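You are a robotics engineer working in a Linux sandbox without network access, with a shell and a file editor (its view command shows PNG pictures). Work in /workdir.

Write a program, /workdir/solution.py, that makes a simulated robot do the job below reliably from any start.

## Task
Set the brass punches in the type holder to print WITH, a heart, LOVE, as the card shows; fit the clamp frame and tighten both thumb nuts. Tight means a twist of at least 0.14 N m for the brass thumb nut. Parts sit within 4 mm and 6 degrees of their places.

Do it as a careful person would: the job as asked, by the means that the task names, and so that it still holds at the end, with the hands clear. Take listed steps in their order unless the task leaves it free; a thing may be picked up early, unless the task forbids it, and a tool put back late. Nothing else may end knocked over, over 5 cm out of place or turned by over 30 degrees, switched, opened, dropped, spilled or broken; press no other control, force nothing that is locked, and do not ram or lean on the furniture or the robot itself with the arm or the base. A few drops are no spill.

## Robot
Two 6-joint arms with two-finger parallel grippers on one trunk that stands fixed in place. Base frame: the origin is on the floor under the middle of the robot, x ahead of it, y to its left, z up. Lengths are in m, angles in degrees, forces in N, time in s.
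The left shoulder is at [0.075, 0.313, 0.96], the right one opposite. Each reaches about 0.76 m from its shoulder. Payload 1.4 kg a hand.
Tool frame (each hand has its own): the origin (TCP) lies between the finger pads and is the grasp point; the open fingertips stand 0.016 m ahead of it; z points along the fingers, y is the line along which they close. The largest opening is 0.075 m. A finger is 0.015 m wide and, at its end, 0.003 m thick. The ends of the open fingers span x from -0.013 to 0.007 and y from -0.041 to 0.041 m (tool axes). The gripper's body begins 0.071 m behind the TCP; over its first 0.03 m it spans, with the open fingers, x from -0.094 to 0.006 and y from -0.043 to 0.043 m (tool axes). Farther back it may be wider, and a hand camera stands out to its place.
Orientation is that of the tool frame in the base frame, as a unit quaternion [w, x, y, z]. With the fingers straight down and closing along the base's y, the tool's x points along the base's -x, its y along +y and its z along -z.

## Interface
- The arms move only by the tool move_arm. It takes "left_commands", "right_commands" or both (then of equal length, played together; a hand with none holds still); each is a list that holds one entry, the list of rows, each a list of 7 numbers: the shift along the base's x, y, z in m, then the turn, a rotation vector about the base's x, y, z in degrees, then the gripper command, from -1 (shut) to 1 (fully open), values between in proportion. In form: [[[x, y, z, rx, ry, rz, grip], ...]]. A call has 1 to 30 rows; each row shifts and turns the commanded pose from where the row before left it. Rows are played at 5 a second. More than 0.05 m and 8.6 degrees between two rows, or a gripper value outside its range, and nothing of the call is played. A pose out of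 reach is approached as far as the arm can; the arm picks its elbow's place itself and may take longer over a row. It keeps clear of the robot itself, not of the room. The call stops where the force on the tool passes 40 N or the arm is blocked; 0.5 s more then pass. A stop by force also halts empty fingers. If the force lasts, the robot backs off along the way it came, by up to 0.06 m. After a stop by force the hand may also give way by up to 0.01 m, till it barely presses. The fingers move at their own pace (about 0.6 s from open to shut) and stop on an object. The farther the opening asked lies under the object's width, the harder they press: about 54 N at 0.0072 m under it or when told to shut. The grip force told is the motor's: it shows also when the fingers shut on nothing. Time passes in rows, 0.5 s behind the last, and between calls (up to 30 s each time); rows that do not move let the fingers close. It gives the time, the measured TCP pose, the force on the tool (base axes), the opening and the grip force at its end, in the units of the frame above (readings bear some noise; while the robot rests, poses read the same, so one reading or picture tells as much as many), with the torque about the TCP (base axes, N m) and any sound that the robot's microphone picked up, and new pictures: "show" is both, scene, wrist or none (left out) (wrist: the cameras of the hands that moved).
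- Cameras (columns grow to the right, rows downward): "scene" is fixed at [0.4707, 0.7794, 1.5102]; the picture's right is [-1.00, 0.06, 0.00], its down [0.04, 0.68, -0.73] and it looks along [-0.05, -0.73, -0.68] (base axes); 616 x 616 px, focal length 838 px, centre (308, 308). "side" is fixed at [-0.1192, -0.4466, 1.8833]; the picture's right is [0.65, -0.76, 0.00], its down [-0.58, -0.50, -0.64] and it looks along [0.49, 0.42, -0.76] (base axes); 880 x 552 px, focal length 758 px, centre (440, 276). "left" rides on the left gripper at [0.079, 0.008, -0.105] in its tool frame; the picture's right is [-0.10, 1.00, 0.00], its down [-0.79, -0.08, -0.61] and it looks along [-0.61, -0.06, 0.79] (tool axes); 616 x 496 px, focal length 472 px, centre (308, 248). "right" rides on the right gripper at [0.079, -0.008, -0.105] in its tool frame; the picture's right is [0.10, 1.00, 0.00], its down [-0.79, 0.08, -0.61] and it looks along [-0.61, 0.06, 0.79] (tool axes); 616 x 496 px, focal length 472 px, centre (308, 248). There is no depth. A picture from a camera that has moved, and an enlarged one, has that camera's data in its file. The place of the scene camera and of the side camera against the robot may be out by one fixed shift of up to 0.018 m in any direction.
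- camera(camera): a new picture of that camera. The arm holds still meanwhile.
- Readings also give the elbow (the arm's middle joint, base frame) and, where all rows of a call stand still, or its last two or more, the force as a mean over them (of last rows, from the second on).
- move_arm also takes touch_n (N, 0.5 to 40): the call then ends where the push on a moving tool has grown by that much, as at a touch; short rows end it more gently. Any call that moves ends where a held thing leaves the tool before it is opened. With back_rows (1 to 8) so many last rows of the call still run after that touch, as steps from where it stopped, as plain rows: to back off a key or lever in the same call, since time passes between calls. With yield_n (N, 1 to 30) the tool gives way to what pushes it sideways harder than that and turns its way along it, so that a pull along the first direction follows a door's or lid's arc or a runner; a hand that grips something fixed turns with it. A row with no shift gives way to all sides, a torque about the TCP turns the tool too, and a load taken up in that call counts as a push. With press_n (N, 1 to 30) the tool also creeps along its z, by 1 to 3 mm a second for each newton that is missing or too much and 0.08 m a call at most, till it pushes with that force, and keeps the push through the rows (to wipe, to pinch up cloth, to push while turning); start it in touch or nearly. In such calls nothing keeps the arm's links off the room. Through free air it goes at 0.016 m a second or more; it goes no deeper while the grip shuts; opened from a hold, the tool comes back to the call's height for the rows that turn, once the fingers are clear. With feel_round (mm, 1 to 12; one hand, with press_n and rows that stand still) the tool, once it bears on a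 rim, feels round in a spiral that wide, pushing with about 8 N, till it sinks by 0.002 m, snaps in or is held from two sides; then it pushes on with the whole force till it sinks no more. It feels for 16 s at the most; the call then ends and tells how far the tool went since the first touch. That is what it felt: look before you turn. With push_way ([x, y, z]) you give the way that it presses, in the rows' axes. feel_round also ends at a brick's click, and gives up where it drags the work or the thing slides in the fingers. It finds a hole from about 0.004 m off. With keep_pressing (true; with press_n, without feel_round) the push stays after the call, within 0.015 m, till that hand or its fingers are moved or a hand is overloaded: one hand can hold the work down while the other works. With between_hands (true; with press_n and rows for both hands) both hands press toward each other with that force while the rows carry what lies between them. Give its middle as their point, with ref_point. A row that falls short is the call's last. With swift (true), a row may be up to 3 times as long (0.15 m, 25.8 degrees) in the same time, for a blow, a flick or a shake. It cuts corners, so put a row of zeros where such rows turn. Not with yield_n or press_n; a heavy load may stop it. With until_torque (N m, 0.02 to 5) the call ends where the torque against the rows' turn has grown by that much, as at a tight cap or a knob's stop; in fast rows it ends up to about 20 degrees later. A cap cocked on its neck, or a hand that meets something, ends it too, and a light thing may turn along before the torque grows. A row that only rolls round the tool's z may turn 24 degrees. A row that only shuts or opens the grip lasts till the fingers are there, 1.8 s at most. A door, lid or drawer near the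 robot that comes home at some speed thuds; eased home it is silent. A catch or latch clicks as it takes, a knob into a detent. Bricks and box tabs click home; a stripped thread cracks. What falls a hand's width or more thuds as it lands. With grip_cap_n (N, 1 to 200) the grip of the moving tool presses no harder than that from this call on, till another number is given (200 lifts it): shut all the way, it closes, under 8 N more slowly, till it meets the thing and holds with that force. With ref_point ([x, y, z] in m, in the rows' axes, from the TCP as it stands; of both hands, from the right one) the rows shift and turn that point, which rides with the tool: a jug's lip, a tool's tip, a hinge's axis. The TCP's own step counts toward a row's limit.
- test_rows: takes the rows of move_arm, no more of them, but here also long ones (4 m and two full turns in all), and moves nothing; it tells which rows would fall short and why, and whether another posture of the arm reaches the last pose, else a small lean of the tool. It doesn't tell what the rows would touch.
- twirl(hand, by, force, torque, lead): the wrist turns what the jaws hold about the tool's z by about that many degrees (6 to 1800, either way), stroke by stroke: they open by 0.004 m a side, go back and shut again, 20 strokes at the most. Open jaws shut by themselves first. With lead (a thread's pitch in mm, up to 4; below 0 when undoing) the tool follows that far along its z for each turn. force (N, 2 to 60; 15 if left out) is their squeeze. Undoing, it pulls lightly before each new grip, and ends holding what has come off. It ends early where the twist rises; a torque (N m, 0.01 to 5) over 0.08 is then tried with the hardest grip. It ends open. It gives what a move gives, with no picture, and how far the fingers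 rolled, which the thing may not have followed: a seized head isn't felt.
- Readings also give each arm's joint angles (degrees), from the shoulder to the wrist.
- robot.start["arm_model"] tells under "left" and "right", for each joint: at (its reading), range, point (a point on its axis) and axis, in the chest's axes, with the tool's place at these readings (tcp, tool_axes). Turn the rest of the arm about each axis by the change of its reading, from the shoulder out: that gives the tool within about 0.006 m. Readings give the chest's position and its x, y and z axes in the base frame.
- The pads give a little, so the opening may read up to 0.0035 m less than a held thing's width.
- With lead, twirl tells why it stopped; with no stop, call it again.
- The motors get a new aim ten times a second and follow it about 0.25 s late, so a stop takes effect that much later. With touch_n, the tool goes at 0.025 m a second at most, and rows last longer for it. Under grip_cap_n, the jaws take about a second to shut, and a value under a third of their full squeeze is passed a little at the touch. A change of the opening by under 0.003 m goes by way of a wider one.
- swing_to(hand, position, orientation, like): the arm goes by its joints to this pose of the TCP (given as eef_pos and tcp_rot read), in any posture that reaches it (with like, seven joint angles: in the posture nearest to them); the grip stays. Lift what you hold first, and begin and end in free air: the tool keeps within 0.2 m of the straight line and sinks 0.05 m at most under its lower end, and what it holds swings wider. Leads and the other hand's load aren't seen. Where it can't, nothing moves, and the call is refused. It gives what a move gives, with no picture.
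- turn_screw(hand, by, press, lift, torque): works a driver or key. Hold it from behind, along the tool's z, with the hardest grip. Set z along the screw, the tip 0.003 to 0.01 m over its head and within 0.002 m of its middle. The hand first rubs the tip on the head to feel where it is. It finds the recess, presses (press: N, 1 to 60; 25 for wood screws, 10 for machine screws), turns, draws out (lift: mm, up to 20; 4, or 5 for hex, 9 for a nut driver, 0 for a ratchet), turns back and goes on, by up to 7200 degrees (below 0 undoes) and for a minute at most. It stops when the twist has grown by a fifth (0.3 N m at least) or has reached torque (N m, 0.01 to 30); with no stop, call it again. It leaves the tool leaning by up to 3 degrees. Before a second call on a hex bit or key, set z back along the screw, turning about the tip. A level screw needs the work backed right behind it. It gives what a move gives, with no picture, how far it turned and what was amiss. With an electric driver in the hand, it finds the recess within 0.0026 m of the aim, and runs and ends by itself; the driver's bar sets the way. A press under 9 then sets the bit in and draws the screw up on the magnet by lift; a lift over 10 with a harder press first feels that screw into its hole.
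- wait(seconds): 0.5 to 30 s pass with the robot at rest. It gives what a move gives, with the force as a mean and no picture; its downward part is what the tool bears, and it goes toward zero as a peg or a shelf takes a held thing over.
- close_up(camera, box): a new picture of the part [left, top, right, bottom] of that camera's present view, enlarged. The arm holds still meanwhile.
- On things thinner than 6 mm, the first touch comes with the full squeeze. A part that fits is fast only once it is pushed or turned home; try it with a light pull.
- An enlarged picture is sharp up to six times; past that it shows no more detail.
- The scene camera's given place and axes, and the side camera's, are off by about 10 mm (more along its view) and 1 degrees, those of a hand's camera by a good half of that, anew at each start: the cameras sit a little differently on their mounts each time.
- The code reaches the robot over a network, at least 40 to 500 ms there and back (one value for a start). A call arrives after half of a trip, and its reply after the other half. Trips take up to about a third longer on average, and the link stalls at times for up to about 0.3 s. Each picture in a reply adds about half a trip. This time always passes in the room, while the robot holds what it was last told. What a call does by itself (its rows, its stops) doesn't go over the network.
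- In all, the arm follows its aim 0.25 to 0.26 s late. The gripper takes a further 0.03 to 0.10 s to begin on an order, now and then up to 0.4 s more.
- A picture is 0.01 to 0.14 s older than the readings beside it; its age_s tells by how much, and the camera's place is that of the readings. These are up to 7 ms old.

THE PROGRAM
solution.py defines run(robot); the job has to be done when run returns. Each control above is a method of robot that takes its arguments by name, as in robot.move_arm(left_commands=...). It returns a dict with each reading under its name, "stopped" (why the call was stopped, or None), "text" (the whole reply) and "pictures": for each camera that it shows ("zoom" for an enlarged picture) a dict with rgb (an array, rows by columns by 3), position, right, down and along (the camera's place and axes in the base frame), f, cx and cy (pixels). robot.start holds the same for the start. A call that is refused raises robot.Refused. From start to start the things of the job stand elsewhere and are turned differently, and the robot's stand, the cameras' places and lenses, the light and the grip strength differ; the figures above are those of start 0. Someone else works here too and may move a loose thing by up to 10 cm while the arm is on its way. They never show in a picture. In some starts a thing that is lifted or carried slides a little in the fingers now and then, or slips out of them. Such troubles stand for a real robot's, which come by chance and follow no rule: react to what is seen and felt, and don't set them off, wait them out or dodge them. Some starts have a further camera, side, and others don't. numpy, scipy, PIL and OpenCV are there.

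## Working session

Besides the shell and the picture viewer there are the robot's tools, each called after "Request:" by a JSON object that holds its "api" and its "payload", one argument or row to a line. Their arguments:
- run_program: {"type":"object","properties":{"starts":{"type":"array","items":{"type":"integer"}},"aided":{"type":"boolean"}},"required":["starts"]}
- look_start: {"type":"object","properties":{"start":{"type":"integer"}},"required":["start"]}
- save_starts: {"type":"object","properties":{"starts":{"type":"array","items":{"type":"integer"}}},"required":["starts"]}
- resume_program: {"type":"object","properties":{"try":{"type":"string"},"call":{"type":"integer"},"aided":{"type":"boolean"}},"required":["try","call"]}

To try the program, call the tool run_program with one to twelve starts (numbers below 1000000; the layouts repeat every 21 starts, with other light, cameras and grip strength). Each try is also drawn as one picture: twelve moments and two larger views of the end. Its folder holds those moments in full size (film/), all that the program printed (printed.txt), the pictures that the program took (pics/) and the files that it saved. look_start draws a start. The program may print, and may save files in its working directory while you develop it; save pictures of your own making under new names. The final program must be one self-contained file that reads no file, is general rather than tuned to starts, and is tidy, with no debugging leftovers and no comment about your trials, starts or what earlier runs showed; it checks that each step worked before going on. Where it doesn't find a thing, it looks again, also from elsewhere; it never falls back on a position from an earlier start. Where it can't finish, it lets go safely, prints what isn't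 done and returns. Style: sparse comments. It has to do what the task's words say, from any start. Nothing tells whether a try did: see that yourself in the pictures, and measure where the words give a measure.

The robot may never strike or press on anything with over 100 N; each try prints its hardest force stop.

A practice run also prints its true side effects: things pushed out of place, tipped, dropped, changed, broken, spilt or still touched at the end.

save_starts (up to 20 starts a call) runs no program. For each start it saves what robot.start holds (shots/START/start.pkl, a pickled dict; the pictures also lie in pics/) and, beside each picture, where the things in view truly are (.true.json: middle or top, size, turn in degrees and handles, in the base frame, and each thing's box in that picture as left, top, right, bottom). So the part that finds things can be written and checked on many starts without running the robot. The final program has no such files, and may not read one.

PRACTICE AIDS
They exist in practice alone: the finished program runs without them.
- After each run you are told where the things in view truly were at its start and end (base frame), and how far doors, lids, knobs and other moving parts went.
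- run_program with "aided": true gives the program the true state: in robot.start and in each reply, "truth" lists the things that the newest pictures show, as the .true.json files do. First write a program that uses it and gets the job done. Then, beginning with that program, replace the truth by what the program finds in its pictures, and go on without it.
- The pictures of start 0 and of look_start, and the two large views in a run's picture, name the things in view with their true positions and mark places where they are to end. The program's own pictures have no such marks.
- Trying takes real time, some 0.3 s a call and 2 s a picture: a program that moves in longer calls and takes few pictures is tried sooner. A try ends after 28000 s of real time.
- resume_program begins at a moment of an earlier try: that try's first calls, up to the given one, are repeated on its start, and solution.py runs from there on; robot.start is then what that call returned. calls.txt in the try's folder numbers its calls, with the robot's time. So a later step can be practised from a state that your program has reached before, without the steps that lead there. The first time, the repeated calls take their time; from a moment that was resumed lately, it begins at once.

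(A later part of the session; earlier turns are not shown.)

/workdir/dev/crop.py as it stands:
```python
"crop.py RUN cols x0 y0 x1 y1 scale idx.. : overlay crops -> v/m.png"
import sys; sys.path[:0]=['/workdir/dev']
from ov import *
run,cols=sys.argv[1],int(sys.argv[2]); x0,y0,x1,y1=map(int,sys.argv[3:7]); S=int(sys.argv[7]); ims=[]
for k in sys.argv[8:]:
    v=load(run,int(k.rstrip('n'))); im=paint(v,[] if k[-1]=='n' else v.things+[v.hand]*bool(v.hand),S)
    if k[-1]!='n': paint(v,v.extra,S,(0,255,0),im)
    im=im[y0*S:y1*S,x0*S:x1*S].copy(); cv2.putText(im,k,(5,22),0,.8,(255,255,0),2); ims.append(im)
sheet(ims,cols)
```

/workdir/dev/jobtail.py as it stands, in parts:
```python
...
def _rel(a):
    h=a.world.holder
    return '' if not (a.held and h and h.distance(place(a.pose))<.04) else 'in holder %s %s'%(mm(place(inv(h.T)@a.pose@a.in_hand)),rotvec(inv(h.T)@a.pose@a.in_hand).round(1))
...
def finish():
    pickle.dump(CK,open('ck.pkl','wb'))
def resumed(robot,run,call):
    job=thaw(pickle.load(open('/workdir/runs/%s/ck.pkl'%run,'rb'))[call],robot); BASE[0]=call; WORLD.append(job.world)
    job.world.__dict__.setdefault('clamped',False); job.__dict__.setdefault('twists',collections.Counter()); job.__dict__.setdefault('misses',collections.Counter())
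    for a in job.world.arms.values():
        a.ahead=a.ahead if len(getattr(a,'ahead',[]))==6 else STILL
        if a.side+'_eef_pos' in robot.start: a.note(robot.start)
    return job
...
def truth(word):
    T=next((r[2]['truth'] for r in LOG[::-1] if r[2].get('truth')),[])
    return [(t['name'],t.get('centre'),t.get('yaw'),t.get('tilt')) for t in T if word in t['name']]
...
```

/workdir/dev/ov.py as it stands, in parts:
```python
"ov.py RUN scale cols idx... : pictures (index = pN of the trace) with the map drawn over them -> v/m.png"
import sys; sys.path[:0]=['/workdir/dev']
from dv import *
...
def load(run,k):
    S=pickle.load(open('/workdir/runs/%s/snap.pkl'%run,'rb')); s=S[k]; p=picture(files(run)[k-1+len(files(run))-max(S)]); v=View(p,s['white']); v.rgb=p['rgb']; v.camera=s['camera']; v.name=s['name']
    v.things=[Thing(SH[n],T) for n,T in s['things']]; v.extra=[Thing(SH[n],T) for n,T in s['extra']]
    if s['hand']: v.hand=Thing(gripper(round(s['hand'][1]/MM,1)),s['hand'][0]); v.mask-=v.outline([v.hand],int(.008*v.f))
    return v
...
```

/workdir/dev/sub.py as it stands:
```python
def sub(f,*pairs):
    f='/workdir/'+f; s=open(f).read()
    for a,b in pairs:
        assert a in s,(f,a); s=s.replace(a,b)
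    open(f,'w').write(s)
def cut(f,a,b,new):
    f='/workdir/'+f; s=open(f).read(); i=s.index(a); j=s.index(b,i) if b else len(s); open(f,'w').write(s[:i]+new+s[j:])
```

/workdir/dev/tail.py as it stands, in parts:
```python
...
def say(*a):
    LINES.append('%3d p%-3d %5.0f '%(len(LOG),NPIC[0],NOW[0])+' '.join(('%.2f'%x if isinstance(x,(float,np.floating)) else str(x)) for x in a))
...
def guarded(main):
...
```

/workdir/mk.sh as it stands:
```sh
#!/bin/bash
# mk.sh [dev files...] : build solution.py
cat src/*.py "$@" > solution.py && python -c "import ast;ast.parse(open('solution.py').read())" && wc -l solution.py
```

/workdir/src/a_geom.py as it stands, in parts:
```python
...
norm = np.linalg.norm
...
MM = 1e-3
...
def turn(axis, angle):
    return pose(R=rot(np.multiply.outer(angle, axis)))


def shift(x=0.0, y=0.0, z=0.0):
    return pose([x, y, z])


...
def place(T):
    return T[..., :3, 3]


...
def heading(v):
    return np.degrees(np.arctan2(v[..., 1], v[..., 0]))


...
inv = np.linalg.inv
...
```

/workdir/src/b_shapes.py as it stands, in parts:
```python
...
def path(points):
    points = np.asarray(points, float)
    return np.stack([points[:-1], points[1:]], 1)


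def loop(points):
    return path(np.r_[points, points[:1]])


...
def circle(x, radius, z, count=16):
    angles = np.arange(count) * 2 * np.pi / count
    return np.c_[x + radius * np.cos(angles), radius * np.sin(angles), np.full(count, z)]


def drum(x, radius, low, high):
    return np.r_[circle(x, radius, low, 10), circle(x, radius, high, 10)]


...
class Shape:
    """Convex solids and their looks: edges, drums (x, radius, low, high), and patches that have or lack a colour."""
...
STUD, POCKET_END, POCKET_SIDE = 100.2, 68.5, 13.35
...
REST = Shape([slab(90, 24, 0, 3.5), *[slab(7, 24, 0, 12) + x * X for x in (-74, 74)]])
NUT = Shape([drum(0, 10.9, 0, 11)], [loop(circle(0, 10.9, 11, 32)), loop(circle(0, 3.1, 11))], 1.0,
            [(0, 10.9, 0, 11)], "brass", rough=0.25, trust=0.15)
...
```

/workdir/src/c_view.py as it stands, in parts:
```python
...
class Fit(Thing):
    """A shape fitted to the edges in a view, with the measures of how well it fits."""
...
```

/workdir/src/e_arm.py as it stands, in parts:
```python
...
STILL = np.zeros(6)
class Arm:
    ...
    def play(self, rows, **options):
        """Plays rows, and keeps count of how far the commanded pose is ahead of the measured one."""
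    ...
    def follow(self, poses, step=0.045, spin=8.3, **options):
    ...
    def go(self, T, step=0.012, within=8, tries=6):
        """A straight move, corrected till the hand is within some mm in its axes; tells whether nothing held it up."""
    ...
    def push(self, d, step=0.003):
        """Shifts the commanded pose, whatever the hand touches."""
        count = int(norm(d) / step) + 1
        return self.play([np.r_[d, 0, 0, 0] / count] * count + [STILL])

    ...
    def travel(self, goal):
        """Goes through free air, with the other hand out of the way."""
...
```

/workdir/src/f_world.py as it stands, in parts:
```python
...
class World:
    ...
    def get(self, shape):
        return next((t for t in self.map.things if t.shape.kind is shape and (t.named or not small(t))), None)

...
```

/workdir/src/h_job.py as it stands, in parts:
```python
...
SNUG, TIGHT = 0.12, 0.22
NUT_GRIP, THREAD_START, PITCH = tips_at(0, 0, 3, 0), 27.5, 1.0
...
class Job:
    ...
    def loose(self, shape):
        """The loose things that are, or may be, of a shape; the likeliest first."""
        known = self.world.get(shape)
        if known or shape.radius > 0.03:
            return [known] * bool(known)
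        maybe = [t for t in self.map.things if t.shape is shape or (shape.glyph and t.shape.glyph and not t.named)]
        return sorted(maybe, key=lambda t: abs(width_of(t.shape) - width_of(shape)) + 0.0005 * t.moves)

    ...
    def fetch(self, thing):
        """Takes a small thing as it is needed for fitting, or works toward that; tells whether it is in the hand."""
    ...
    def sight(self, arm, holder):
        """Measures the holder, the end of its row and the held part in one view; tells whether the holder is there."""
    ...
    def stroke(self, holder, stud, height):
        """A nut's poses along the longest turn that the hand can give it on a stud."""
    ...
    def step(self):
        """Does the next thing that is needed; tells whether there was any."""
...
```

View /workdir/v/m.png

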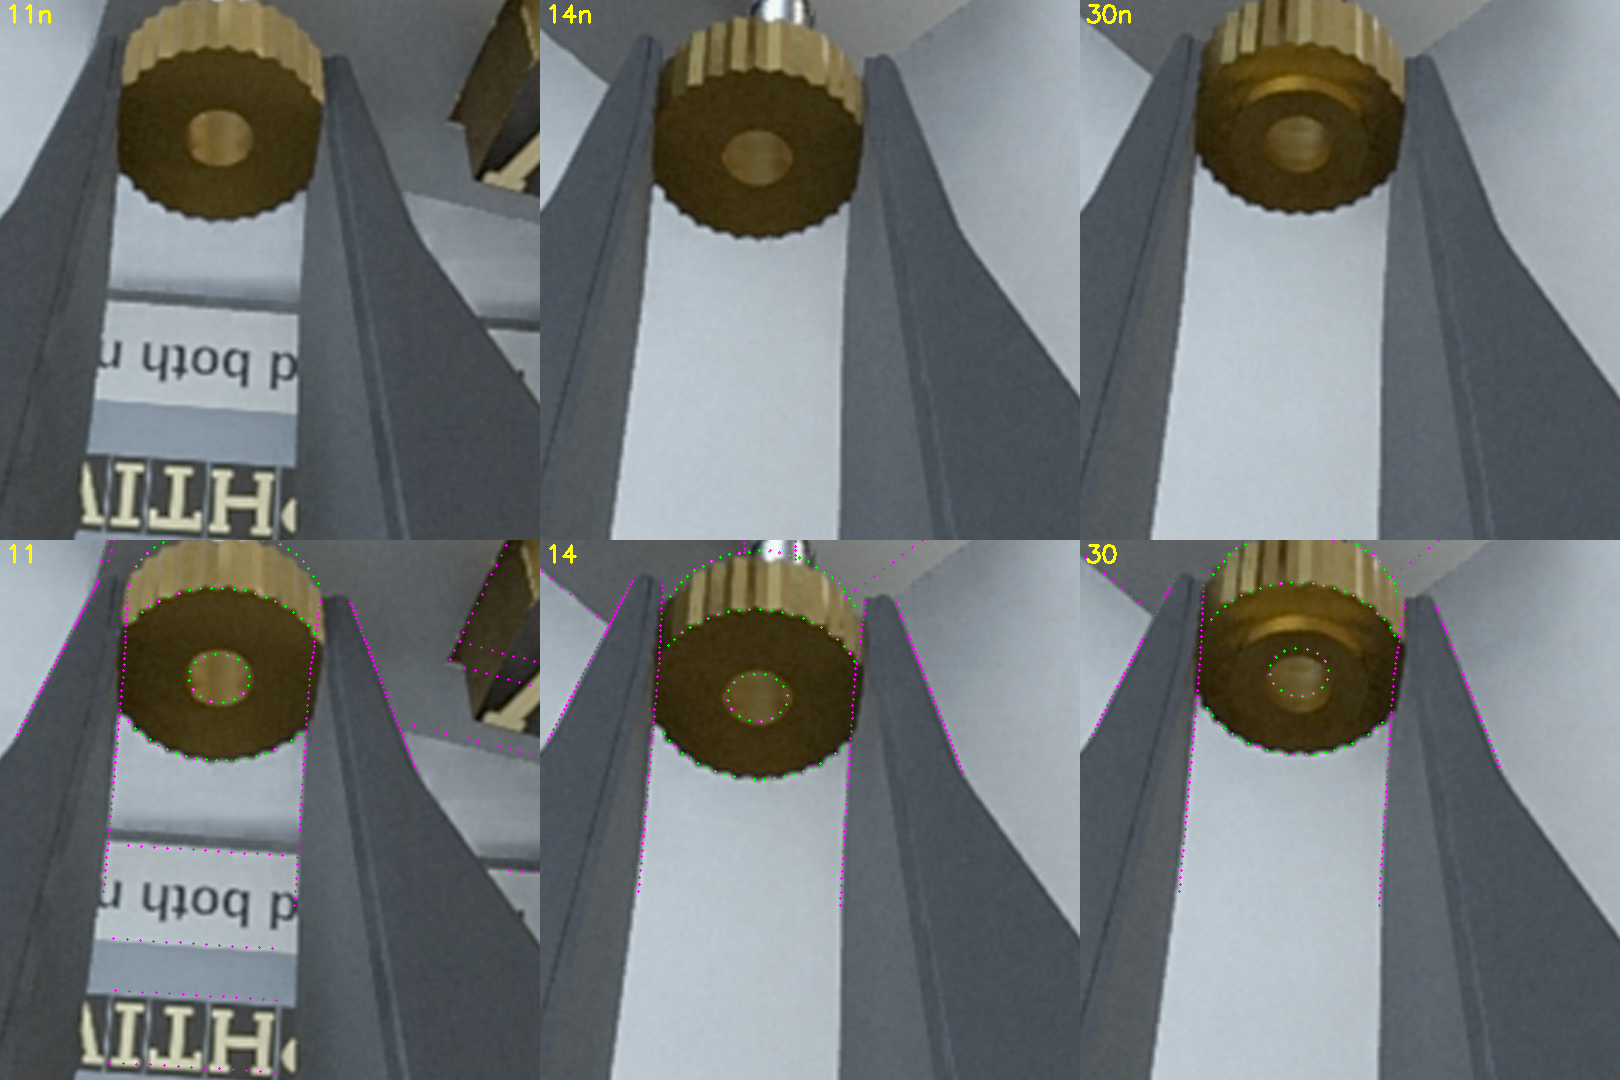

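```bash
cd /workdir && python - <<'E'
import pickle,numpy as np,glob,json
LOG,start=pickle.load(open('runs/027_start1/log.pkl','rb'))
n=0
for i,(name,k,r) in enumerate(LOG):
    n+=len(r.get('pictures') or {})
    if r.get('truth') and n in (6,7,8,9,10,11,12,13,14,16,18,19,20,28,29,30,31):
        print(i,n,[(t['name'][:11],t.get('centre'),t.get('yaw'),t.get('tilt')) for t in r['truth'] if 'nut' in t['name'] or 'holder' in t['name']])
print([t for t in LOG[50][2].get('truth') or LOG[49][2]['truth'] if 'nut' in t['name']])
import collections
c=collections.Counter()
for f in glob.glob('shots/*/pics/*scene.true.json'):
    T=json.load(open(f)); T=T if isinstance(T,list) else T.get('things')
    for t in T:
        if 'nut' in t['name']: c[t.get('tilt'),t['centre'][2]]+=1
print(c)
E
python dev/crop.py 027_start1 3 200 130 420 350 3 9n 12n 28n 9 12 28
```

```text
25 6 [('type holder', [0.402, -0.263, 0.775], 78.0, 0), ('brass thumb', [0.574, -0.041, 0.765], -87.0, 0), ('brass thumb', [0.324, -0.345, 0.765], -121.0, 0)]
26 6 [('type holder', [0.402, -0.263, 0.775], 78.0, 0), ('brass thumb', [0.574, -0.041, 0.765], -87.0, 0), ('brass thumb', [0.324, -0.345, 0.765], -121.0, 0)]
27 6 [('type holder', [0.402, -0.263, 0.775], 78.0, 0), ('brass thumb', [0.574, -0.041, 0.765], -87.0, 0), ('brass thumb', [0.324, -0.345, 0.765], -121.0, 0)]
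28 6 [('type holder', [0.402, -0.263, 0.775], 78.0, 0), ('brass thumb', [0.574, -0.041, 0.765], -87.0, 0), ('brass thumb', [0.324, -0.345, 0.765], -121.0, 0)]
29 6 [('type holder', [0.402, -0.263, 0.775], 78.0, 0), ('brass thumb', [0.574, -0.04, 0.766], -87.0, 0), ('brass thumb', [0.324, -0.345, 0.765], -121.0, 0)]
30 6 [('type holder', [0.402, -0.263, 0.775], 78.0, 0), ('brass thumb', [0.573, -0.042, 0.789], -87.0, 0), ('brass thumb', [0.324, -0.345, 0.765], -121.0, 0)]
31 6 [('type holder', [0.402, -0.263, 0.775], 78.0, 0), ('brass thumb', [0.322, -0.264, 0.8], -165.0, 1), ('brass thumb', [0.324, -0.345, 0.765], -121.0, 0)]
32 7 [('type holder', [0.402, -0.263, 0.775], 78.0, 0), ('brass thumb', [0.322, -0.264, 0.8], -165.0, 1), ('brass thumb', [0.324, -0.345, 0.765], -121.0, 0)]
33 7 [('type holder', [0.402, -0.263, 0.775], 78.0, 0), ('brass thumb', [0.319, -0.265, 0.777], -166.0, 1), ('brass thumb', [0.324, -0.345, 0.765], -121.0, 0)]
34 7 [('type holder', [0.402, -0.263, 0.775], 78.0, 0), ('brass thumb', [0.319, -0.265, 0.768], -166.0, 1), ('brass thumb', [0.324, -0.345, 0.765], -121.0, 0)]
35 7 [('type holder', [0.402, -0.263, 0.775], 78.0, 0), ('brass thumb', [0.319, -0.265, 0.765], -166.0, 0), ('brass thumb', [0.324, -0.345, 0.765], -121.0, 0)]
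36 7 [('type holder', [0.402, -0.263, 0.775], 78.0, 0), ('brass thumb', [0.319, -0.265, 0.765], -166.0, 0), ('brass thumb', [0.324, -0.345, 0.765], -121.0, 0)]
37 8 [('type holder', [0.402, -0.263, 0.775], 78.0, 0), ('brass thumb', [0.319, -0.265, 0.765], -166.0, 0), ('brass thumb', [0.324, -0.345, 0.765], -121.0, 0)]
38 8 [('type holder', [0.402, -0.263, 0.775], 78.0, 0), ('brass thumb', [0.319, -0.265, 0.765], -166.0, 0), ('brass thumb', [0.324, -0.345, 0.765], -121.0, 0)]
39 9 [('type holder', [0.402, -0.263, 0.775], 78.0, 0), ('brass thumb', [0.319, -0.265, 0.765], -166.0, 0), ('brass thumb', [0.324, -0.345, 0.765], -121.0, 0)]
40 9 [('type holder', [0.402, -0.263, 0.775], 78.0, 0), ('brass thumb', [0.319, -0.265, 0.765], -166.0, 0), ('brass thumb', [0.324, -0.345, 0.765], -121.0, 0)]
41 9 [('type holder', [0.402, -0.263, 0.775], 78.0, 0), ('brass thumb', [0.319, -0.265, 0.765], -166.0, 0), ('brass thumb', [0.324, -0.345, 0.765], -121.0, 0)]
42 9 [('type holder', [0.402, -0.263, 0.775], 78.0, 0), ('brass thumb', [0.319, -0.265, 0.765], -166.0, 0), ('brass thumb', [0.324, -0.344, 0.766], -120.0, 0)]
43 9 [('type holder', [0.402, -0.263, 0.775], 78.0, 0), ('brass thumb', [0.319, -0.265, 0.765], -166.0, 0), ('brass thumb', [0.325, -0.344, 0.791], -120.0, 0)]
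44 9 [('type holder', [0.402, -0.263, 0.775], 78.0, 0), ('brass thumb', [0.319, -0.265, 0.765], -166.0, 0), ('brass thumb', [0.382, -0.361, 0.82], -109.0, 0)]
45 10 [('type holder', [0.402, -0.263, 0.775], 78.0, 0), ('brass thumb', [0.319, -0.265, 0.765], -166.0, 0), ('brass thumb', [0.382, -0.361, 0.82], -109.0, 0)]
46 10 [('type holder', [0.402, -0.263, 0.775], 78.0, 0), ('brass thumb', [0.319, -0.265, 0.765], -166.0, 0), ('brass thumb', [0.384, -0.361, 0.802], -108.0, 1)]
47 10 [('type holder', [0.402, -0.263, 0.775], 78.0, 0), ('brass thumb', [0.319, -0.265, 0.765], -166.0, 0), ('brass thumb', [0.38, -0.359, 0.8], -108.0, 1)]
48 10 [('type holder', [0.402, -0.263, 0.775], 78.0, 0), ('brass thumb', [0.319, -0.265, 0.765], -166.0, 0), ('brass thumb', [0.382, -0.362, 0.802], -109.0, 1)]
49 11 [('type holder', [0.402, -0.263, 0.775], 78.0, 0), ('brass thumb', [0.319, -0.265, 0.765], -166.0, 0), ('brass thumb', [0.383, -0.362, 0.802], -109.0, 1)]
50 11 [('type holder', [0.402, -0.263, 0.775], 78.0, 0), ('brass thumb', [0.319, -0.265, 0.765], -166.0, 0), ('brass thumb', [0.383, -0.362, 0.799], -109.0, 1)]
51 11 [('type holder', [0.402, -0.263, 0.775], 78.0, 0), ('brass thumb', [0.319, -0.265, 0.765], -166.0, 0), ('brass thumb', [0.381, -0.36, 0.797], -109.0, 1)]
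52 11 [('type holder', [0.402, -0.263, 0.775], 78.0, 0), ('brass thumb', [0.319, -0.265, 0.765], -166.0, 0), ('brass thumb', [0.381, -0.36, 0.797], -108.0, 1)]
53 11 [('type holder', [0.402, -0.263, 0.775], 78.0, 0), ('brass thumb', [0.319, -0.265, 0.765], -166.0, 0), ('brass thumb', [0.382, -0.361, 0.797], -108.0, 1)]
54 11 [('type holder', [0.402, -0.263, 0.775], 78.0, 0), ('brass thumb', [0.319, -0.265, 0.765], -166.0, 0), ('brass thumb', [0.382, -0.361, 0.793], -109.0, 1)]
55 11 [('type holder', [0.402, -0.263, 0.775], 78.0, 0), ('brass thumb', [0.319, -0.265, 0.765], -166.0, 0), ('brass thumb', [0.382, -0.361, 0.792], 123.0, 0)]
56 11 [('type holder', [0.402, -0.263, 0.775], 78.0, 0), ('brass thumb', [0.319, -0.265, 0.765], -166.0, 0), ('brass thumb', [0.381, -0.361, 0.792], 123.0, 0)]
57 11 [('type holder', [0.402, -0.263, 0.775], 78.0, 0), ('brass thumb', [0.319, -0.265, 0.765], -166.0, 0), ('brass thumb', [0.381, -0.361, 0.792], 123.0, 0)]
58 11 [('type holder', [0.402, -0.263, 0.775], 78.0, 0), ('brass thumb', [0.319, -0.265, 0.765], -166.0, 0), ('brass thumb', [0.381, -0.361, 0.792], 123.0, 0)]
59 11 [('type holder', [0.402, -0.263, 0.775], 78.0, 0), ('brass thumb', [0.319, -0.265, 0.765], -166.0, 0), ('brass thumb', [0.381, -0.361, 0.792], 123.0, 0)]
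60 11 [('type holder', [0.402, -0.263, 0.775], 78.0, 0), ('brass thumb', [0.319, -0.265, 0.765], -166.0, 0), ('brass thumb', [0.381, -0.361, 0.792], 123.0, 0)]
61 12 [('type holder', [0.402, -0.263, 0.775], 78.0, 0), ('brass thumb', [0.319, -0.265, 0.765], -166.0, 0), ('brass thumb', [0.381, -0.361, 0.792], 123.0, 0)]
62 12 [('type holder', [0.402, -0.263, 0.775], 78.0, 0), ('brass thumb', [0.319, -0.265, 0.765], -166.0, 0), ('brass thumb', [0.381, -0.361, 0.792], 123.0, 0)]
63 12 [('type holder', [0.402, -0.263, 0.775], 78.0, 0), ('brass thumb', [0.319, -0.265, 0.765], -166.0, 0), ('brass thumb', [0.381, -0.361, 0.792], 123.0, 0)]
64 12 [('type holder', [0.402, -0.263, 0.775], 78.0, 0), ('brass thumb', [0.319, -0.265, 0.765], -166.0, 0), ('brass thumb', [0.381, -0.361, 0.792], 123.0, 0)]
65 12 [('type holder', [0.402, -0.263, 0.775], 78.0, 0), ('brass thumb', [0.319, -0.265, 0.766], -166.0, 1), ('brass thumb', [0.381, -0.361, 0.792], 123.0, 0)]
66 12 [('type holder', [0.402, -0.263, 0.775], 78.0, 0), ('brass thumb', [0.32, -0.266, 0.79], -166.0, 1), ('brass thumb', [0.381, -0.361, 0.792], 123.0, 0)]
67 12 [('type holder', [0.402, -0.263, 0.775], 78.0, 0), ('brass thumb', [0.424, -0.166, 0.82], -61.0, 1), ('brass thumb', [0.381, -0.361, 0.792], 123.0, 0)]
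68 13 [('type holder', [0.402, -0.263, 0.775], 78.0, 0), ('brass thumb', [0.424, -0.166, 0.82], -61.0, 1), ('brass thumb', [0.381, -0.361, 0.792], 123.0, 0)]
69 13 [('type holder', [0.402, -0.263, 0.775], 78.0, 0), ('brass thumb', [0.422, -0.168, 0.806], -61.0, 1), ('brass thumb', [0.381, -0.361, 0.792], 123.0, 0)]
70 13 [('type holder', [0.402, -0.263, 0.775], 78.0, 0), ('brass thumb', [0.423, -0.168, 0.803], -61.0, 1), ('brass thumb', [0.381, -0.361, 0.792], 123.0, 0)]
71 14 [('type holder', [0.402, -0.263, 0.775], 78.0, 0), ('brass thumb', [0.423, -0.168, 0.803], -61.0, 1), ('brass thumb', [0.381, -0.361, 0.792], 123.0, 0)]
72 14 [('type holder', [0.402, -0.263, 0.775], 78.0, 0), ('brass thumb', [0.422, -0.167, 0.798], -61.0, 1), ('brass thumb', [0.381, -0.361, 0.792], 123.0, 0)]
73 14 [('type holder', [0.402, -0.263, 0.775], 78.0, 0), ('brass thumb', [0.421, -0.168, 0.797], -61.0, 1), ('brass thumb', [0.381, -0.361, 0.792], 123.0, 0)]
74 14 [('type holder', [0.402, -0.263, 0.775], 78.0, 0), ('brass thumb', [0.422, -0.168, 0.798], -61.0, 1), ('brass thumb', [0.381, -0.361, 0.792], 123.0, 0)]
75 14 [('type holder', [0.402, -0.263, 0.775], 78.0, 0), ('brass thumb', [0.421, -0.168, 0.795], -61.0, 1), ('brass thumb', [0.381, -0.361, 0.792], 123.0, 0)]
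76 14 [('type holder', [0.402, -0.263, 0.775], 78.0, 0), ('brass thumb', [0.425, -0.163, 0.795], 170.0, 1), ('brass thumb', [0.381, -0.361, 0.792], 123.0, 0)]
77 14 [('type holder', [0.402, -0.263, 0.775], 78.0, 0), ('brass thumb', [0.426, -0.163, 0.798], 170.0, 1), ('brass thumb', [0.381, -0.361, 0.792], 123.0, 0)]
78 14 [('type holder', [0.402, -0.263, 0.775], 78.0, 0), ('brass thumb', [0.425, -0.162, 0.813], 170.0, 1), ('brass thumb', [0.381, -0.361, 0.792], 123.0, 0)]
79 14 [('type holder', [0.402, -0.263, 0.775], 78.0, 0), ('brass thumb', [0.423, -0.168, 0.82], -62.0, 1), ('brass thumb', [0.381, -0.361, 0.792], 123.0, 0)]
80 14 [('type holder', [0.402, -0.263, 0.775], 78.0, 0), ('brass thumb', [0.423, -0.168, 0.82], -62.0, 1), ('brass thumb', [0.381, -0.361, 0.792], 123.0, 0)]
83 16 [('type holder', [0.402, -0.263, 0.775], 78.0, 0), ('brass thumb', [0.422, -0.168, 0.806], -61.0, 1), ('brass thumb', [0.381, -0.361, 0.792], 123.0, 0)]
84 16 [('type holder', [0.402, -0.263, 0.775], 78.0, 0), ('brass thumb', [0.421, -0.169, 0.801], -61.0, 1), ('brass thumb', [0.381, -0.361, 0.792], 123.0, 0)]
85 16 [('type holder', [0.402, -0.263, 0.775], 78.0, 0), ('brass thumb', [0.422, -0.168, 0.799], -61.0, 1), ('brass thumb', [0.381, -0.361, 0.792], 123.0, 0)]
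86 16 [('type holder', [0.402, -0.263, 0.775], 78.0, 0), ('brass thumb', [0.42, -0.17, 0.798], -61.0, 2), ('brass thumb', [0.381, -0.361, 0.792], 123.0, 0)]
87 16 [('type holder', [0.402, -0.263, 0.775], 78.0, 0), ('brass thumb', [0.421, -0.169, 0.8], -61.0, 1), ('brass thumb', [0.381, -0.361, 0.792], 123.0, 0)]
88 16 [('type holder', [0.402, -0.263, 0.775], 78.0, 0), ('brass thumb', [0.421, -0.168, 0.799], -61.0, 1), ('brass thumb', [0.381, -0.361, 0.792], 123.0, 0)]
89 16 [('type holder', [0.402, -0.263, 0.775], 78.0, 0), ('brass thumb', [0.422, -0.168, 0.796], -61.0, 1), ('brass thumb', [0.381, -0.361, 0.792], 123.0, 0)]
90 16 [('type holder', [0.402, -0.263, 0.775], 78.0, 0), ('brass thumb', [0.426, -0.165, 0.795], 170.0, 1), ('brass thumb', [0.381, -0.361, 0.792], 123.0, 0)]
91 16 [('type holder', [0.402, -0.263, 0.775], 78.0, 0), ('brass thumb', [0.429, -0.165, 0.8], 170.0, 1), ('brass thumb', [0.381, -0.361, 0.792], 123.0, 0)]
92 16 [('type holder', [0.402, -0.263, 0.775], 78.0, 0), ('brass thumb', [0.429, -0.164, 0.815], 170.0, 1), ('brass thumb', [0.381, -0.361, 0.792], 123.0, 0)]
93 16 [('type holder', [0.402, -0.263, 0.775], 78.0, 0), ('brass thumb', [0.423, -0.169, 0.822], -62.0, 1), ('brass thumb', [0.381, -0.361, 0.792], 123.0, 0)]
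94 16 [('type holder', [0.402, -0.263, 0.775], 78.0, 0), ('brass thumb', [0.423, -0.169, 0.822], -62.0, 1), ('brass thumb', [0.381, -0.361, 0.792], 123.0, 0)]
97 18 [('type holder', [0.402, -0.263, 0.775], 78.0, 0), ('brass thumb', [0.422, -0.169, 0.806], -61.0, 2), ('brass thumb', [0.381, -0.361, 0.792], 123.0, 0)]
98 18 [('type holder', [0.402, -0.263, 0.775], 78.0, 0), ('brass thumb', [0.422, -0.168, 0.801], -61.0, 2), ('brass thumb', [0.381, -0.361, 0.792], 123.0, 0)]
99 18 [('type holder', [0.402, -0.263, 0.775], 78.0, 0), ('brass thumb', [0.42, -0.168, 0.8], -61.0, 2), ('brass thumb', [0.381, -0.361, 0.792], 123.0, 0)]
100 18 [('type holder', [0.402, -0.263, 0.775], 78.0, 0), ('brass thumb', [0.422, -0.168, 0.801], -61.0, 2), ('brass thumb', [0.381, -0.361, 0.792], 123.0, 0)]
101 18 [('type holder', [0.402, -0.263, 0.775], 78.0, 0), ('brass thumb', [0.421, -0.169, 0.8], -61.0, 2), ('brass thumb', [0.381, -0.361, 0.792], 123.0, 0)]
102 18 [('type holder', [0.402, -0.263, 0.775], 78.0, 0), ('brass thumb', [0.42, -0.169, 0.795], -61.0, 2), ('brass thumb', [0.381, -0.361, 0.792], 123.0, 0)]
103 18 [('type holder', [0.402, -0.263, 0.775], 78.0, 0), ('brass thumb', [0.425, -0.161, 0.795], 170.0, 3), ('brass thumb', [0.381, -0.361, 0.792], 123.0, 0)]
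104 18 [('type holder', [0.402, -0.263, 0.775], 78.0, 0), ('brass thumb', [0.423, -0.161, 0.797], 170.0, 3), ('brass thumb', [0.381, -0.361, 0.792], 123.0, 0)]
105 18 [('type holder', [0.402, -0.263, 0.775], 78.0, 0), ('brass thumb', [0.423, -0.16, 0.795], 170.0, 3), ('brass thumb', [0.381, -0.361, 0.792], 123.0, 0)]
106 18 [('type holder', [0.402, -0.263, 0.775], 78.0, 0), ('brass thumb', [0.446, -0.091, 0.769], 127.0, 174), ('brass thumb', [0.381, -0.361, 0.792], 123.0, 0)]
107 18 [('type holder', [0.402, -0.263, 0.775], 78.0, 0), ('brass thumb', [0.447, -0.091, 0.765], 128.0, 180), ('brass thumb', [0.381, -0.361, 0.792], 123.0, 0)]
108 18 [('type holder', [0.402, -0.263, 0.775], 78.0, 0), ('brass thumb', [0.447, -0.091, 0.765], 128.0, 180), ('brass thumb', [0.381, -0.361, 0.792], 123.0, 0)]
109 19 [('type holder', [0.402, -0.263, 0.775], 78.0, 0), ('brass thumb', [0.447, -0.091, 0.765], 128.0, 180), ('brass thumb', [0.381, -0.361, 0.792], 123.0, 0)]
110 19 [('type holder', [0.402, -0.263, 0.775], 78.0, 0), ('brass thumb', [0.447, -0.091, 0.765], 128.0, 180), ('brass thumb', [0.381, -0.361, 0.792], 123.0, 0)]
111 19 [('type holder', [0.402, -0.263, 0.775], 78.0, 0), ('brass thumb', [0.447, -0.091, 0.765], 128.0, 180), ('brass thumb', [0.381, -0.361, 0.792], 123.0, 0)]
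112 19 [('type holder', [0.402, -0.263, 0.775], 78.0, 0), ('brass thumb', [0.447, -0.091, 0.765], 128.0, 180), ('brass thumb', [0.381, -0.361, 0.792], 123.0, 0)]
113 19 [('type holder', [0.402, -0.263, 0.775], 78.0, 0), ('brass thumb', [0.447, -0.091, 0.765], 128.0, 180), ('brass thumb', [0.381, -0.361, 0.791], -79.0, 0)]
114 19 [('type holder', [0.402, -0.263, 0.775], 78.0, 0), ('brass thumb', [0.447, -0.091, 0.765], 128.0, 180), ('brass thumb', [0.381, -0.361, 0.791], -79.0, 0)]
115 19 [('type holder', [0.402, -0.263, 0.775], 78.0, 0), ('brass thumb', [0.447, -0.091, 0.765], 128.0, 180), ('brass thumb', [0.381, -0.361, 0.791], -79.0, 0)]
116 19 [('type holder', [0.402, -0.263, 0.775], 78.0, 0), ('brass thumb', [0.447, -0.091, 0.765], 128.0, 180), ('brass thumb', [0.381, -0.361, 0.791], -79.0, 0)]
117 20 [('type holder', [0.402, -0.263, 0.775], 78.0, 0), ('brass thumb', [0.447, -0.091, 0.765], 128.0, 180), ('brass thumb', [0.381, -0.361, 0.791], -79.0, 0)]
118 20 [('type holder', [0.402, -0.263, 0.775], 78.0, 0), ('brass thumb', [0.447, -0.091, 0.765], 128.0, 180), ('brass thumb', [0.381, -0.361, 0.791], -79.0, 0)]
134 28 [('type holder', [0.402, -0.263, 0.775], 78.0, 0), ('brass thumb', [0.447, -0.091, 0.765], 128.0, 180), ('brass thumb', [0.381, -0.361, 0.791], -79.0, 0)]
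135 28 [('type holder', [0.402, -0.263, 0.775], 78.0, 0), ('brass thumb', [0.447, -0.091, 0.765], 128.0, 180), ('brass thumb', [0.381, -0.361, 0.791], -79.0, 0)]
136 28 [('type holder', [0.402, -0.263, 0.775], 78.0, 0), ('brass thumb', [0.447, -0.091, 0.765], 128.0, 180), ('brass thumb', [0.381, -0.361, 0.791], -79.0, 0)]
137 28 [('type holder', [0.402, -0.263, 0.775], 78.0, 0), ('brass thumb', [0.447, -0.091, 0.765], 128.0, 180), ('brass thumb', [0.381, -0.361, 0.791], -79.0, 0)]
138 28 [('type holder', [0.402, -0.263, 0.775], 78.0, 0), ('brass thumb', [0.447, -0.091, 0.765], 128.0, 180), ('brass thumb', [0.381, -0.361, 0.791], -79.0, 0)]
139 28 [('type holder', [0.402, -0.263, 0.775], 78.0, 0), ('brass thumb', [0.447, -0.091, 0.765], 128.0, 180), ('brass thumb', [0.381, -0.361, 0.791], -79.0, 0)]
140 28 [('type holder', [0.402, -0.263, 0.775], 78.0, 0), ('brass thumb', [0.447, -0.091, 0.766], 128.0, 180), ('brass thumb', [0.381, -0.361, 0.791], -79.0, 0)]
141 28 [('type holder', [0.402, -0.263, 0.775], 78.0, 0), ('brass thumb', [0.447, -0.09, 0.789], 128.0, 179), ('brass thumb', [0.381, -0.361, 0.791], -79.0, 0)]
142 28 [('type holder', [0.402, -0.263, 0.775], 78.0, 0), ('brass thumb', [0.423, -0.165, 0.82], 160.0, 180), ('brass thumb', [0.381, -0.361, 0.791], -79.0, 0)]
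143 29 [('type holder', [0.402, -0.263, 0.775], 78.0, 0), ('brass thumb', [0.423, -0.165, 0.82], 160.0, 180), ('brass thumb', [0.381, -0.361, 0.791], -79.0, 0)]
144 29 [('type holder', [0.402, -0.263, 0.775], 78.0, 0), ('brass thumb', [0.421, -0.168, 0.808], 161.0, 179), ('brass thumb', [0.381, -0.361, 0.791], -79.0, 0)]
145 30 [('type holder', [0.402, -0.263, 0.775], 78.0, 0), ('brass thumb', [0.421, -0.168, 0.808], 161.0, 179), ('brass thumb', [0.381, -0.361, 0.791], -79.0, 0)]
146 30 [('type holder', [0.402, -0.263, 0.775], 78.0, 0), ('brass thumb', [0.421, -0.169, 0.803], 161.0, 178), ('brass thumb', [0.381, -0.361, 0.791], -79.0, 0)]
147 30 [('type holder', [0.402, -0.263, 0.775], 78.0, 0), ('brass thumb', [0.421, -0.169, 0.803], 161.0, 178), ('brass thumb', [0.381, -0.361, 0.791], -79.0, 0)]
148 30 [('type holder', [0.402, -0.263, 0.775], 78.0, 0), ('brass thumb', [0.421, -0.169, 0.801], 161.0, 178), ('brass thumb', [0.381, -0.361, 0.791], -79.0, 0)]
149 30 [('type holder', [0.402, -0.263, 0.775], 78.0, 0), ('brass thumb', [0.421, -0.169, 0.797], 161.0, 178), ('brass thumb', [0.381, -0.361, 0.791], -79.0, 0)]
150 30 [('type holder', [0.402, -0.263, 0.775], 78.0, 0), ('brass thumb', [0.424, -0.164, 0.795], 32.0, 178), ('brass thumb', [0.381, -0.361, 0.791], -79.0, 0)]
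151 30 [('type holder', [0.402, -0.263, 0.775], 78.0, 0), ('brass thumb', [0.423, -0.163, 0.796], 32.0, 178), ('brass thumb', [0.381, -0.361, 0.791], -79.0, 0)]
152 30 [('type holder', [0.402, -0.263, 0.775], 78.0, 0), ('brass thumb', [0.423, -0.163, 0.795], 32.0, 178), ('brass thumb', [0.381, -0.361, 0.791], -79.0, 0)]
153 30 [('type holder', [0.402, -0.263, 0.775], 78.0, 0), ('brass thumb', [0.423, -0.16, 0.792], 28.0, 138), ('brass thumb', [0.381, -0.361, 0.791], -79.0, 0)]
154 30 [('type holder', [0.402, -0.263, 0.775], 78.0, 0), ('brass thumb', [0.423, -0.16, 0.792], 28.0, 138), ('brass thumb', [0.381, -0.361, 0.791], -79.0, 0)]
155 30 [('type holder', [0.402, -0.263, 0.775], 78.0, 0), ('brass thumb', [0.423, -0.16, 0.792], 28.0, 138), ('brass thumb', [0.381, -0.361, 0.791], -79.0, 0)]
156 31 [('type holder', [0.402, -0.263, 0.775], 78.0, 0), ('brass thumb', [0.423, -0.16, 0.792], 28.0, 138), ('brass thumb', [0.381, -0.361, 0.791], -79.0, 0)]
157 31 [('type holder', [0.402, -0.263, 0.775], 78.0, 0), ('brass thumb', [0.423, -0.16, 0.792], 28.0, 138), ('brass thumb', [0.381, -0.361, 0.791], -79.0, 0)]
[{'name': 'brass thumb nut', 'centre': [0.319, -0.265, 0.765], 'size': [0.022, 0.021, 0.011], 'yaw': -166.0, 'tilt': 0, 'foot_top_z': [0.76, 0.771]}, {'name': 'brass thumb nut', 'centre': [0.383, -0.362, 0.799], 'size': [0.022, 0.021, 0.011], 'yaw': -109.0, 'tilt': 1, 'foot_top_z': [0.793, 0.805]}]
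Counter({(0, 0.765): 48})
```

View /workdir/v/m.png

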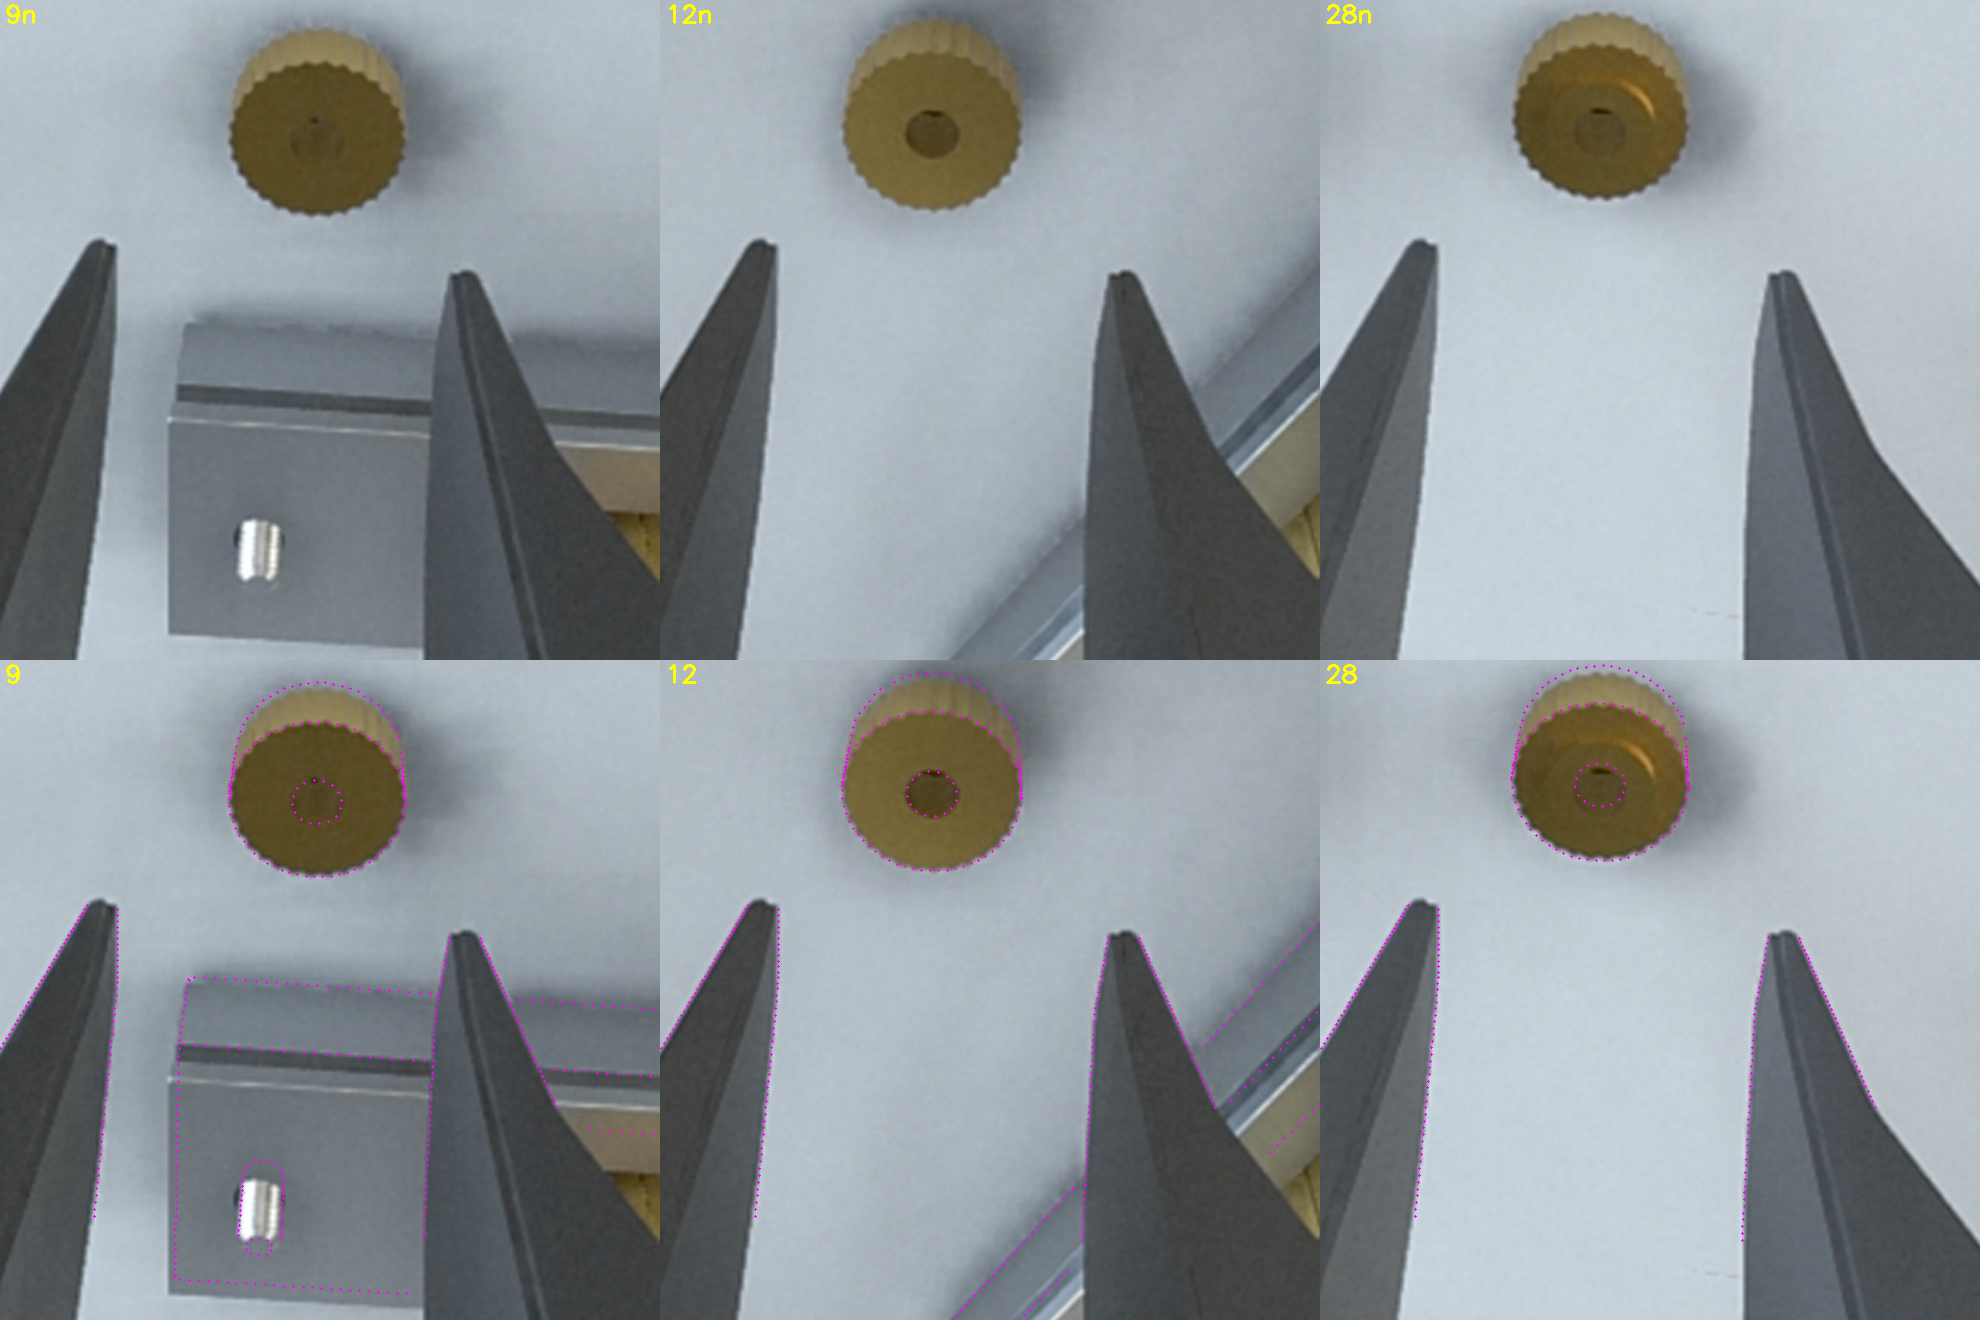

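```bash
cd /workdir && cat > /tmp/n1.py <<'E'
import sys; sys.path[:0]=['/workdir/dev']
from ov import *
V=[(k,load('027_start1',k)) for k in (6,8,9,12,19,10,11,13,14,7)]
for r,low,hole in ((10.9,0,3.1),(10.9,1.5,3.2),(10.9,2,3.2),(10.75,2,3.2),(10.6,2,3.2),(10.9,2.5,3.2),(10.75,2.5,3.2),(10.75,3,3.2)):
    N=Shape([drum(0,r,low,11),drum(0,6.5,0,11)],[loop(circle(0,r,11,32)),loop(circle(0,hole,11))],1.0,[(0,r,low,11)],"brass",rough=.25,trust=.15)
    out=[]
    for k,v in V:
        t=min((t for t in v.things if t.shape is NUT),key=lambda t:norm(t.middle-place(v.hand.T)))
        T=t.T
        for _ in range(3): f=Fit(v,N,T,but=t,freedom=np.repeat([.02,.002],3)); T=f.T
        held=k in (10,11,13,14,7)
        out.append('%4.1f/%.2f'%(place(inv(v.hand.T)@f.T)[2]*1e3-18.2 if held else (f.T[2,3]-t.T[2,3])*1e3,f.support))
    print(r,low,' '.join(out))
E
python /tmp/n1.py
```

```text
10.9 0 -0.5/0.89 -0.3/0.84 -2.5/0.85 -2.1/0.86 -2.2/0.85  1.2/0.78  0.7/0.80  1.4/0.79  1.7/0.85 14.2/0.83
10.9 1.5 -1.5/0.97 -0.9/0.96 -2.3/0.89 -2.1/0.94 -2.3/0.95  0.9/0.97  0.7/0.97  1.1/0.95  1.0/0.93  5.3/0.87
10.9 2 -0.4/0.97  0.1/0.96 -1.8/0.89 -1.6/0.94 -1.9/0.94  0.1/0.97  0.1/0.97  0.2/0.95  0.3/0.94  2.5/0.87
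10.75 2  0.4/0.97  0.9/0.96  0.3/0.89  0.4/0.94  0.0/0.94 -1.3/0.97 -1.3/0.97 -1.1/0.95 -1.1/0.94  1.6/0.87
10.6 2  1.2/0.97  1.7/0.96  2.3/0.89  2.4/0.94  1.9/0.94 -2.6/0.97 -2.7/0.97 -2.4/0.95 -2.4/0.94  0.6/0.87
10.9 2.5  0.3/0.97  0.6/0.96 -1.4/0.89 -1.2/0.94 -1.6/0.94 -1.2/0.97 -0.3/0.97 -0.8/0.95 -0.9/0.92 -0.2/0.88
10.75 2.5  1.2/0.97  1.6/0.96  0.7/0.89  0.9/0.94  0.4/0.94 -2.4/0.97 -1.7/0.97 -2.1/0.95 -2.1/0.94 -1.0/0.87
10.75 3  0.5/0.79  0.9/0.78  0.2/0.89  1.0/0.94  0.5/0.94 -0.7/0.78 -1.2/0.86 -3.3/0.82 -0.3/0.75  3.7/0.62
```

```bash
cd /workdir && cat > /tmp/e1.py <<'E'
import sys; sys.path[:0]=['/workdir/dev']
from sub import *
cut('src/b_shapes.py','NUT = Shape(','BOARD = ','''NUT = Shape([drum(0, 6.5, 0, 11), drum(0, 10.9, 2, 11)], [loop(circle(0, 10.82, 11, 32)), loop(circle(0, 3.2, 11))],
            1.0, [(0, 10.82, 2, 11)], "brass", rough=0.25, trust=0.1)
''')
E
python /tmp/e1.py
cat > dev/y5.py <<'E'
def main(robot):
    job=resumed(robot,'018_start1',593); w=job.world; arm=job.right
    try:
        for k in range(2): job.step()
        holder=w.holder; nut=min(job.loose(NUT),key=lambda t:t.T[0,3]); job.fetch(nut); stud=-STUD
        def tools(up):
            poses = job.stroke(holder, stud, THREAD_START + up)
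            return poses[len(poses) // 2 - 1:] @ turn(Z, heading((NUT_GRIP @ arm.in_hand)[:3, 0])) @ inv(arm.in_hand)
        def st(tag): say('X',tag,_rel(arm)[10:],'F',arm.force,[t[1:] for t in truth('nut') if t[1][2]>.775],truth('holder')[0][1:3])
        arm.travel(tools(24)[0]); job.sight(arm,holder); arm.go(tools(9)[0],within=1.5); job.sight(arm,holder)
        for dx,dy in ((0,0),(2,0),(0,2.5),(-3,0),(2,-2),(0,-4),(1,0)):
            arm.go(shift(dx*MM,dy*MM)@tools(4)[0],within=(.5,.5,1.2)); st('over %s %s'%(dx,dy))
            arm.push(-.003*Z); st('down')
            arm.play([STILL]*30,press_n=5,feel_round=4,push_way=[0,0,-1]); st('felt')
            low=arm.pose; arm.push(.007*Z); st('pulled')
            if arm.force[2]<-7: break
            arm.go(tools(9)[0],within=1.5); job.sight(arm,holder)
        for angle in (15,30,60,110):
            arm.go(tools(4)[0],within=(.5,.5,1.2)); way=tools(-1.5); arm.follow(way[:1],.003); st('placed')
            arm.follow(way[1:1+angle//11],until_torque=TIGHT); st('turned %d'%angle)
            arm.push(.007*Z); st('pulled')
            if arm.force[2]<-7: break
            arm.go(tools(9)[0],within=1.5)
    finally: finish()
run=guarded(main)
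E
./mk.sh dev/tail.py dev/jobtail.py dev/y5.py
```

```text
2035 solution.py
```

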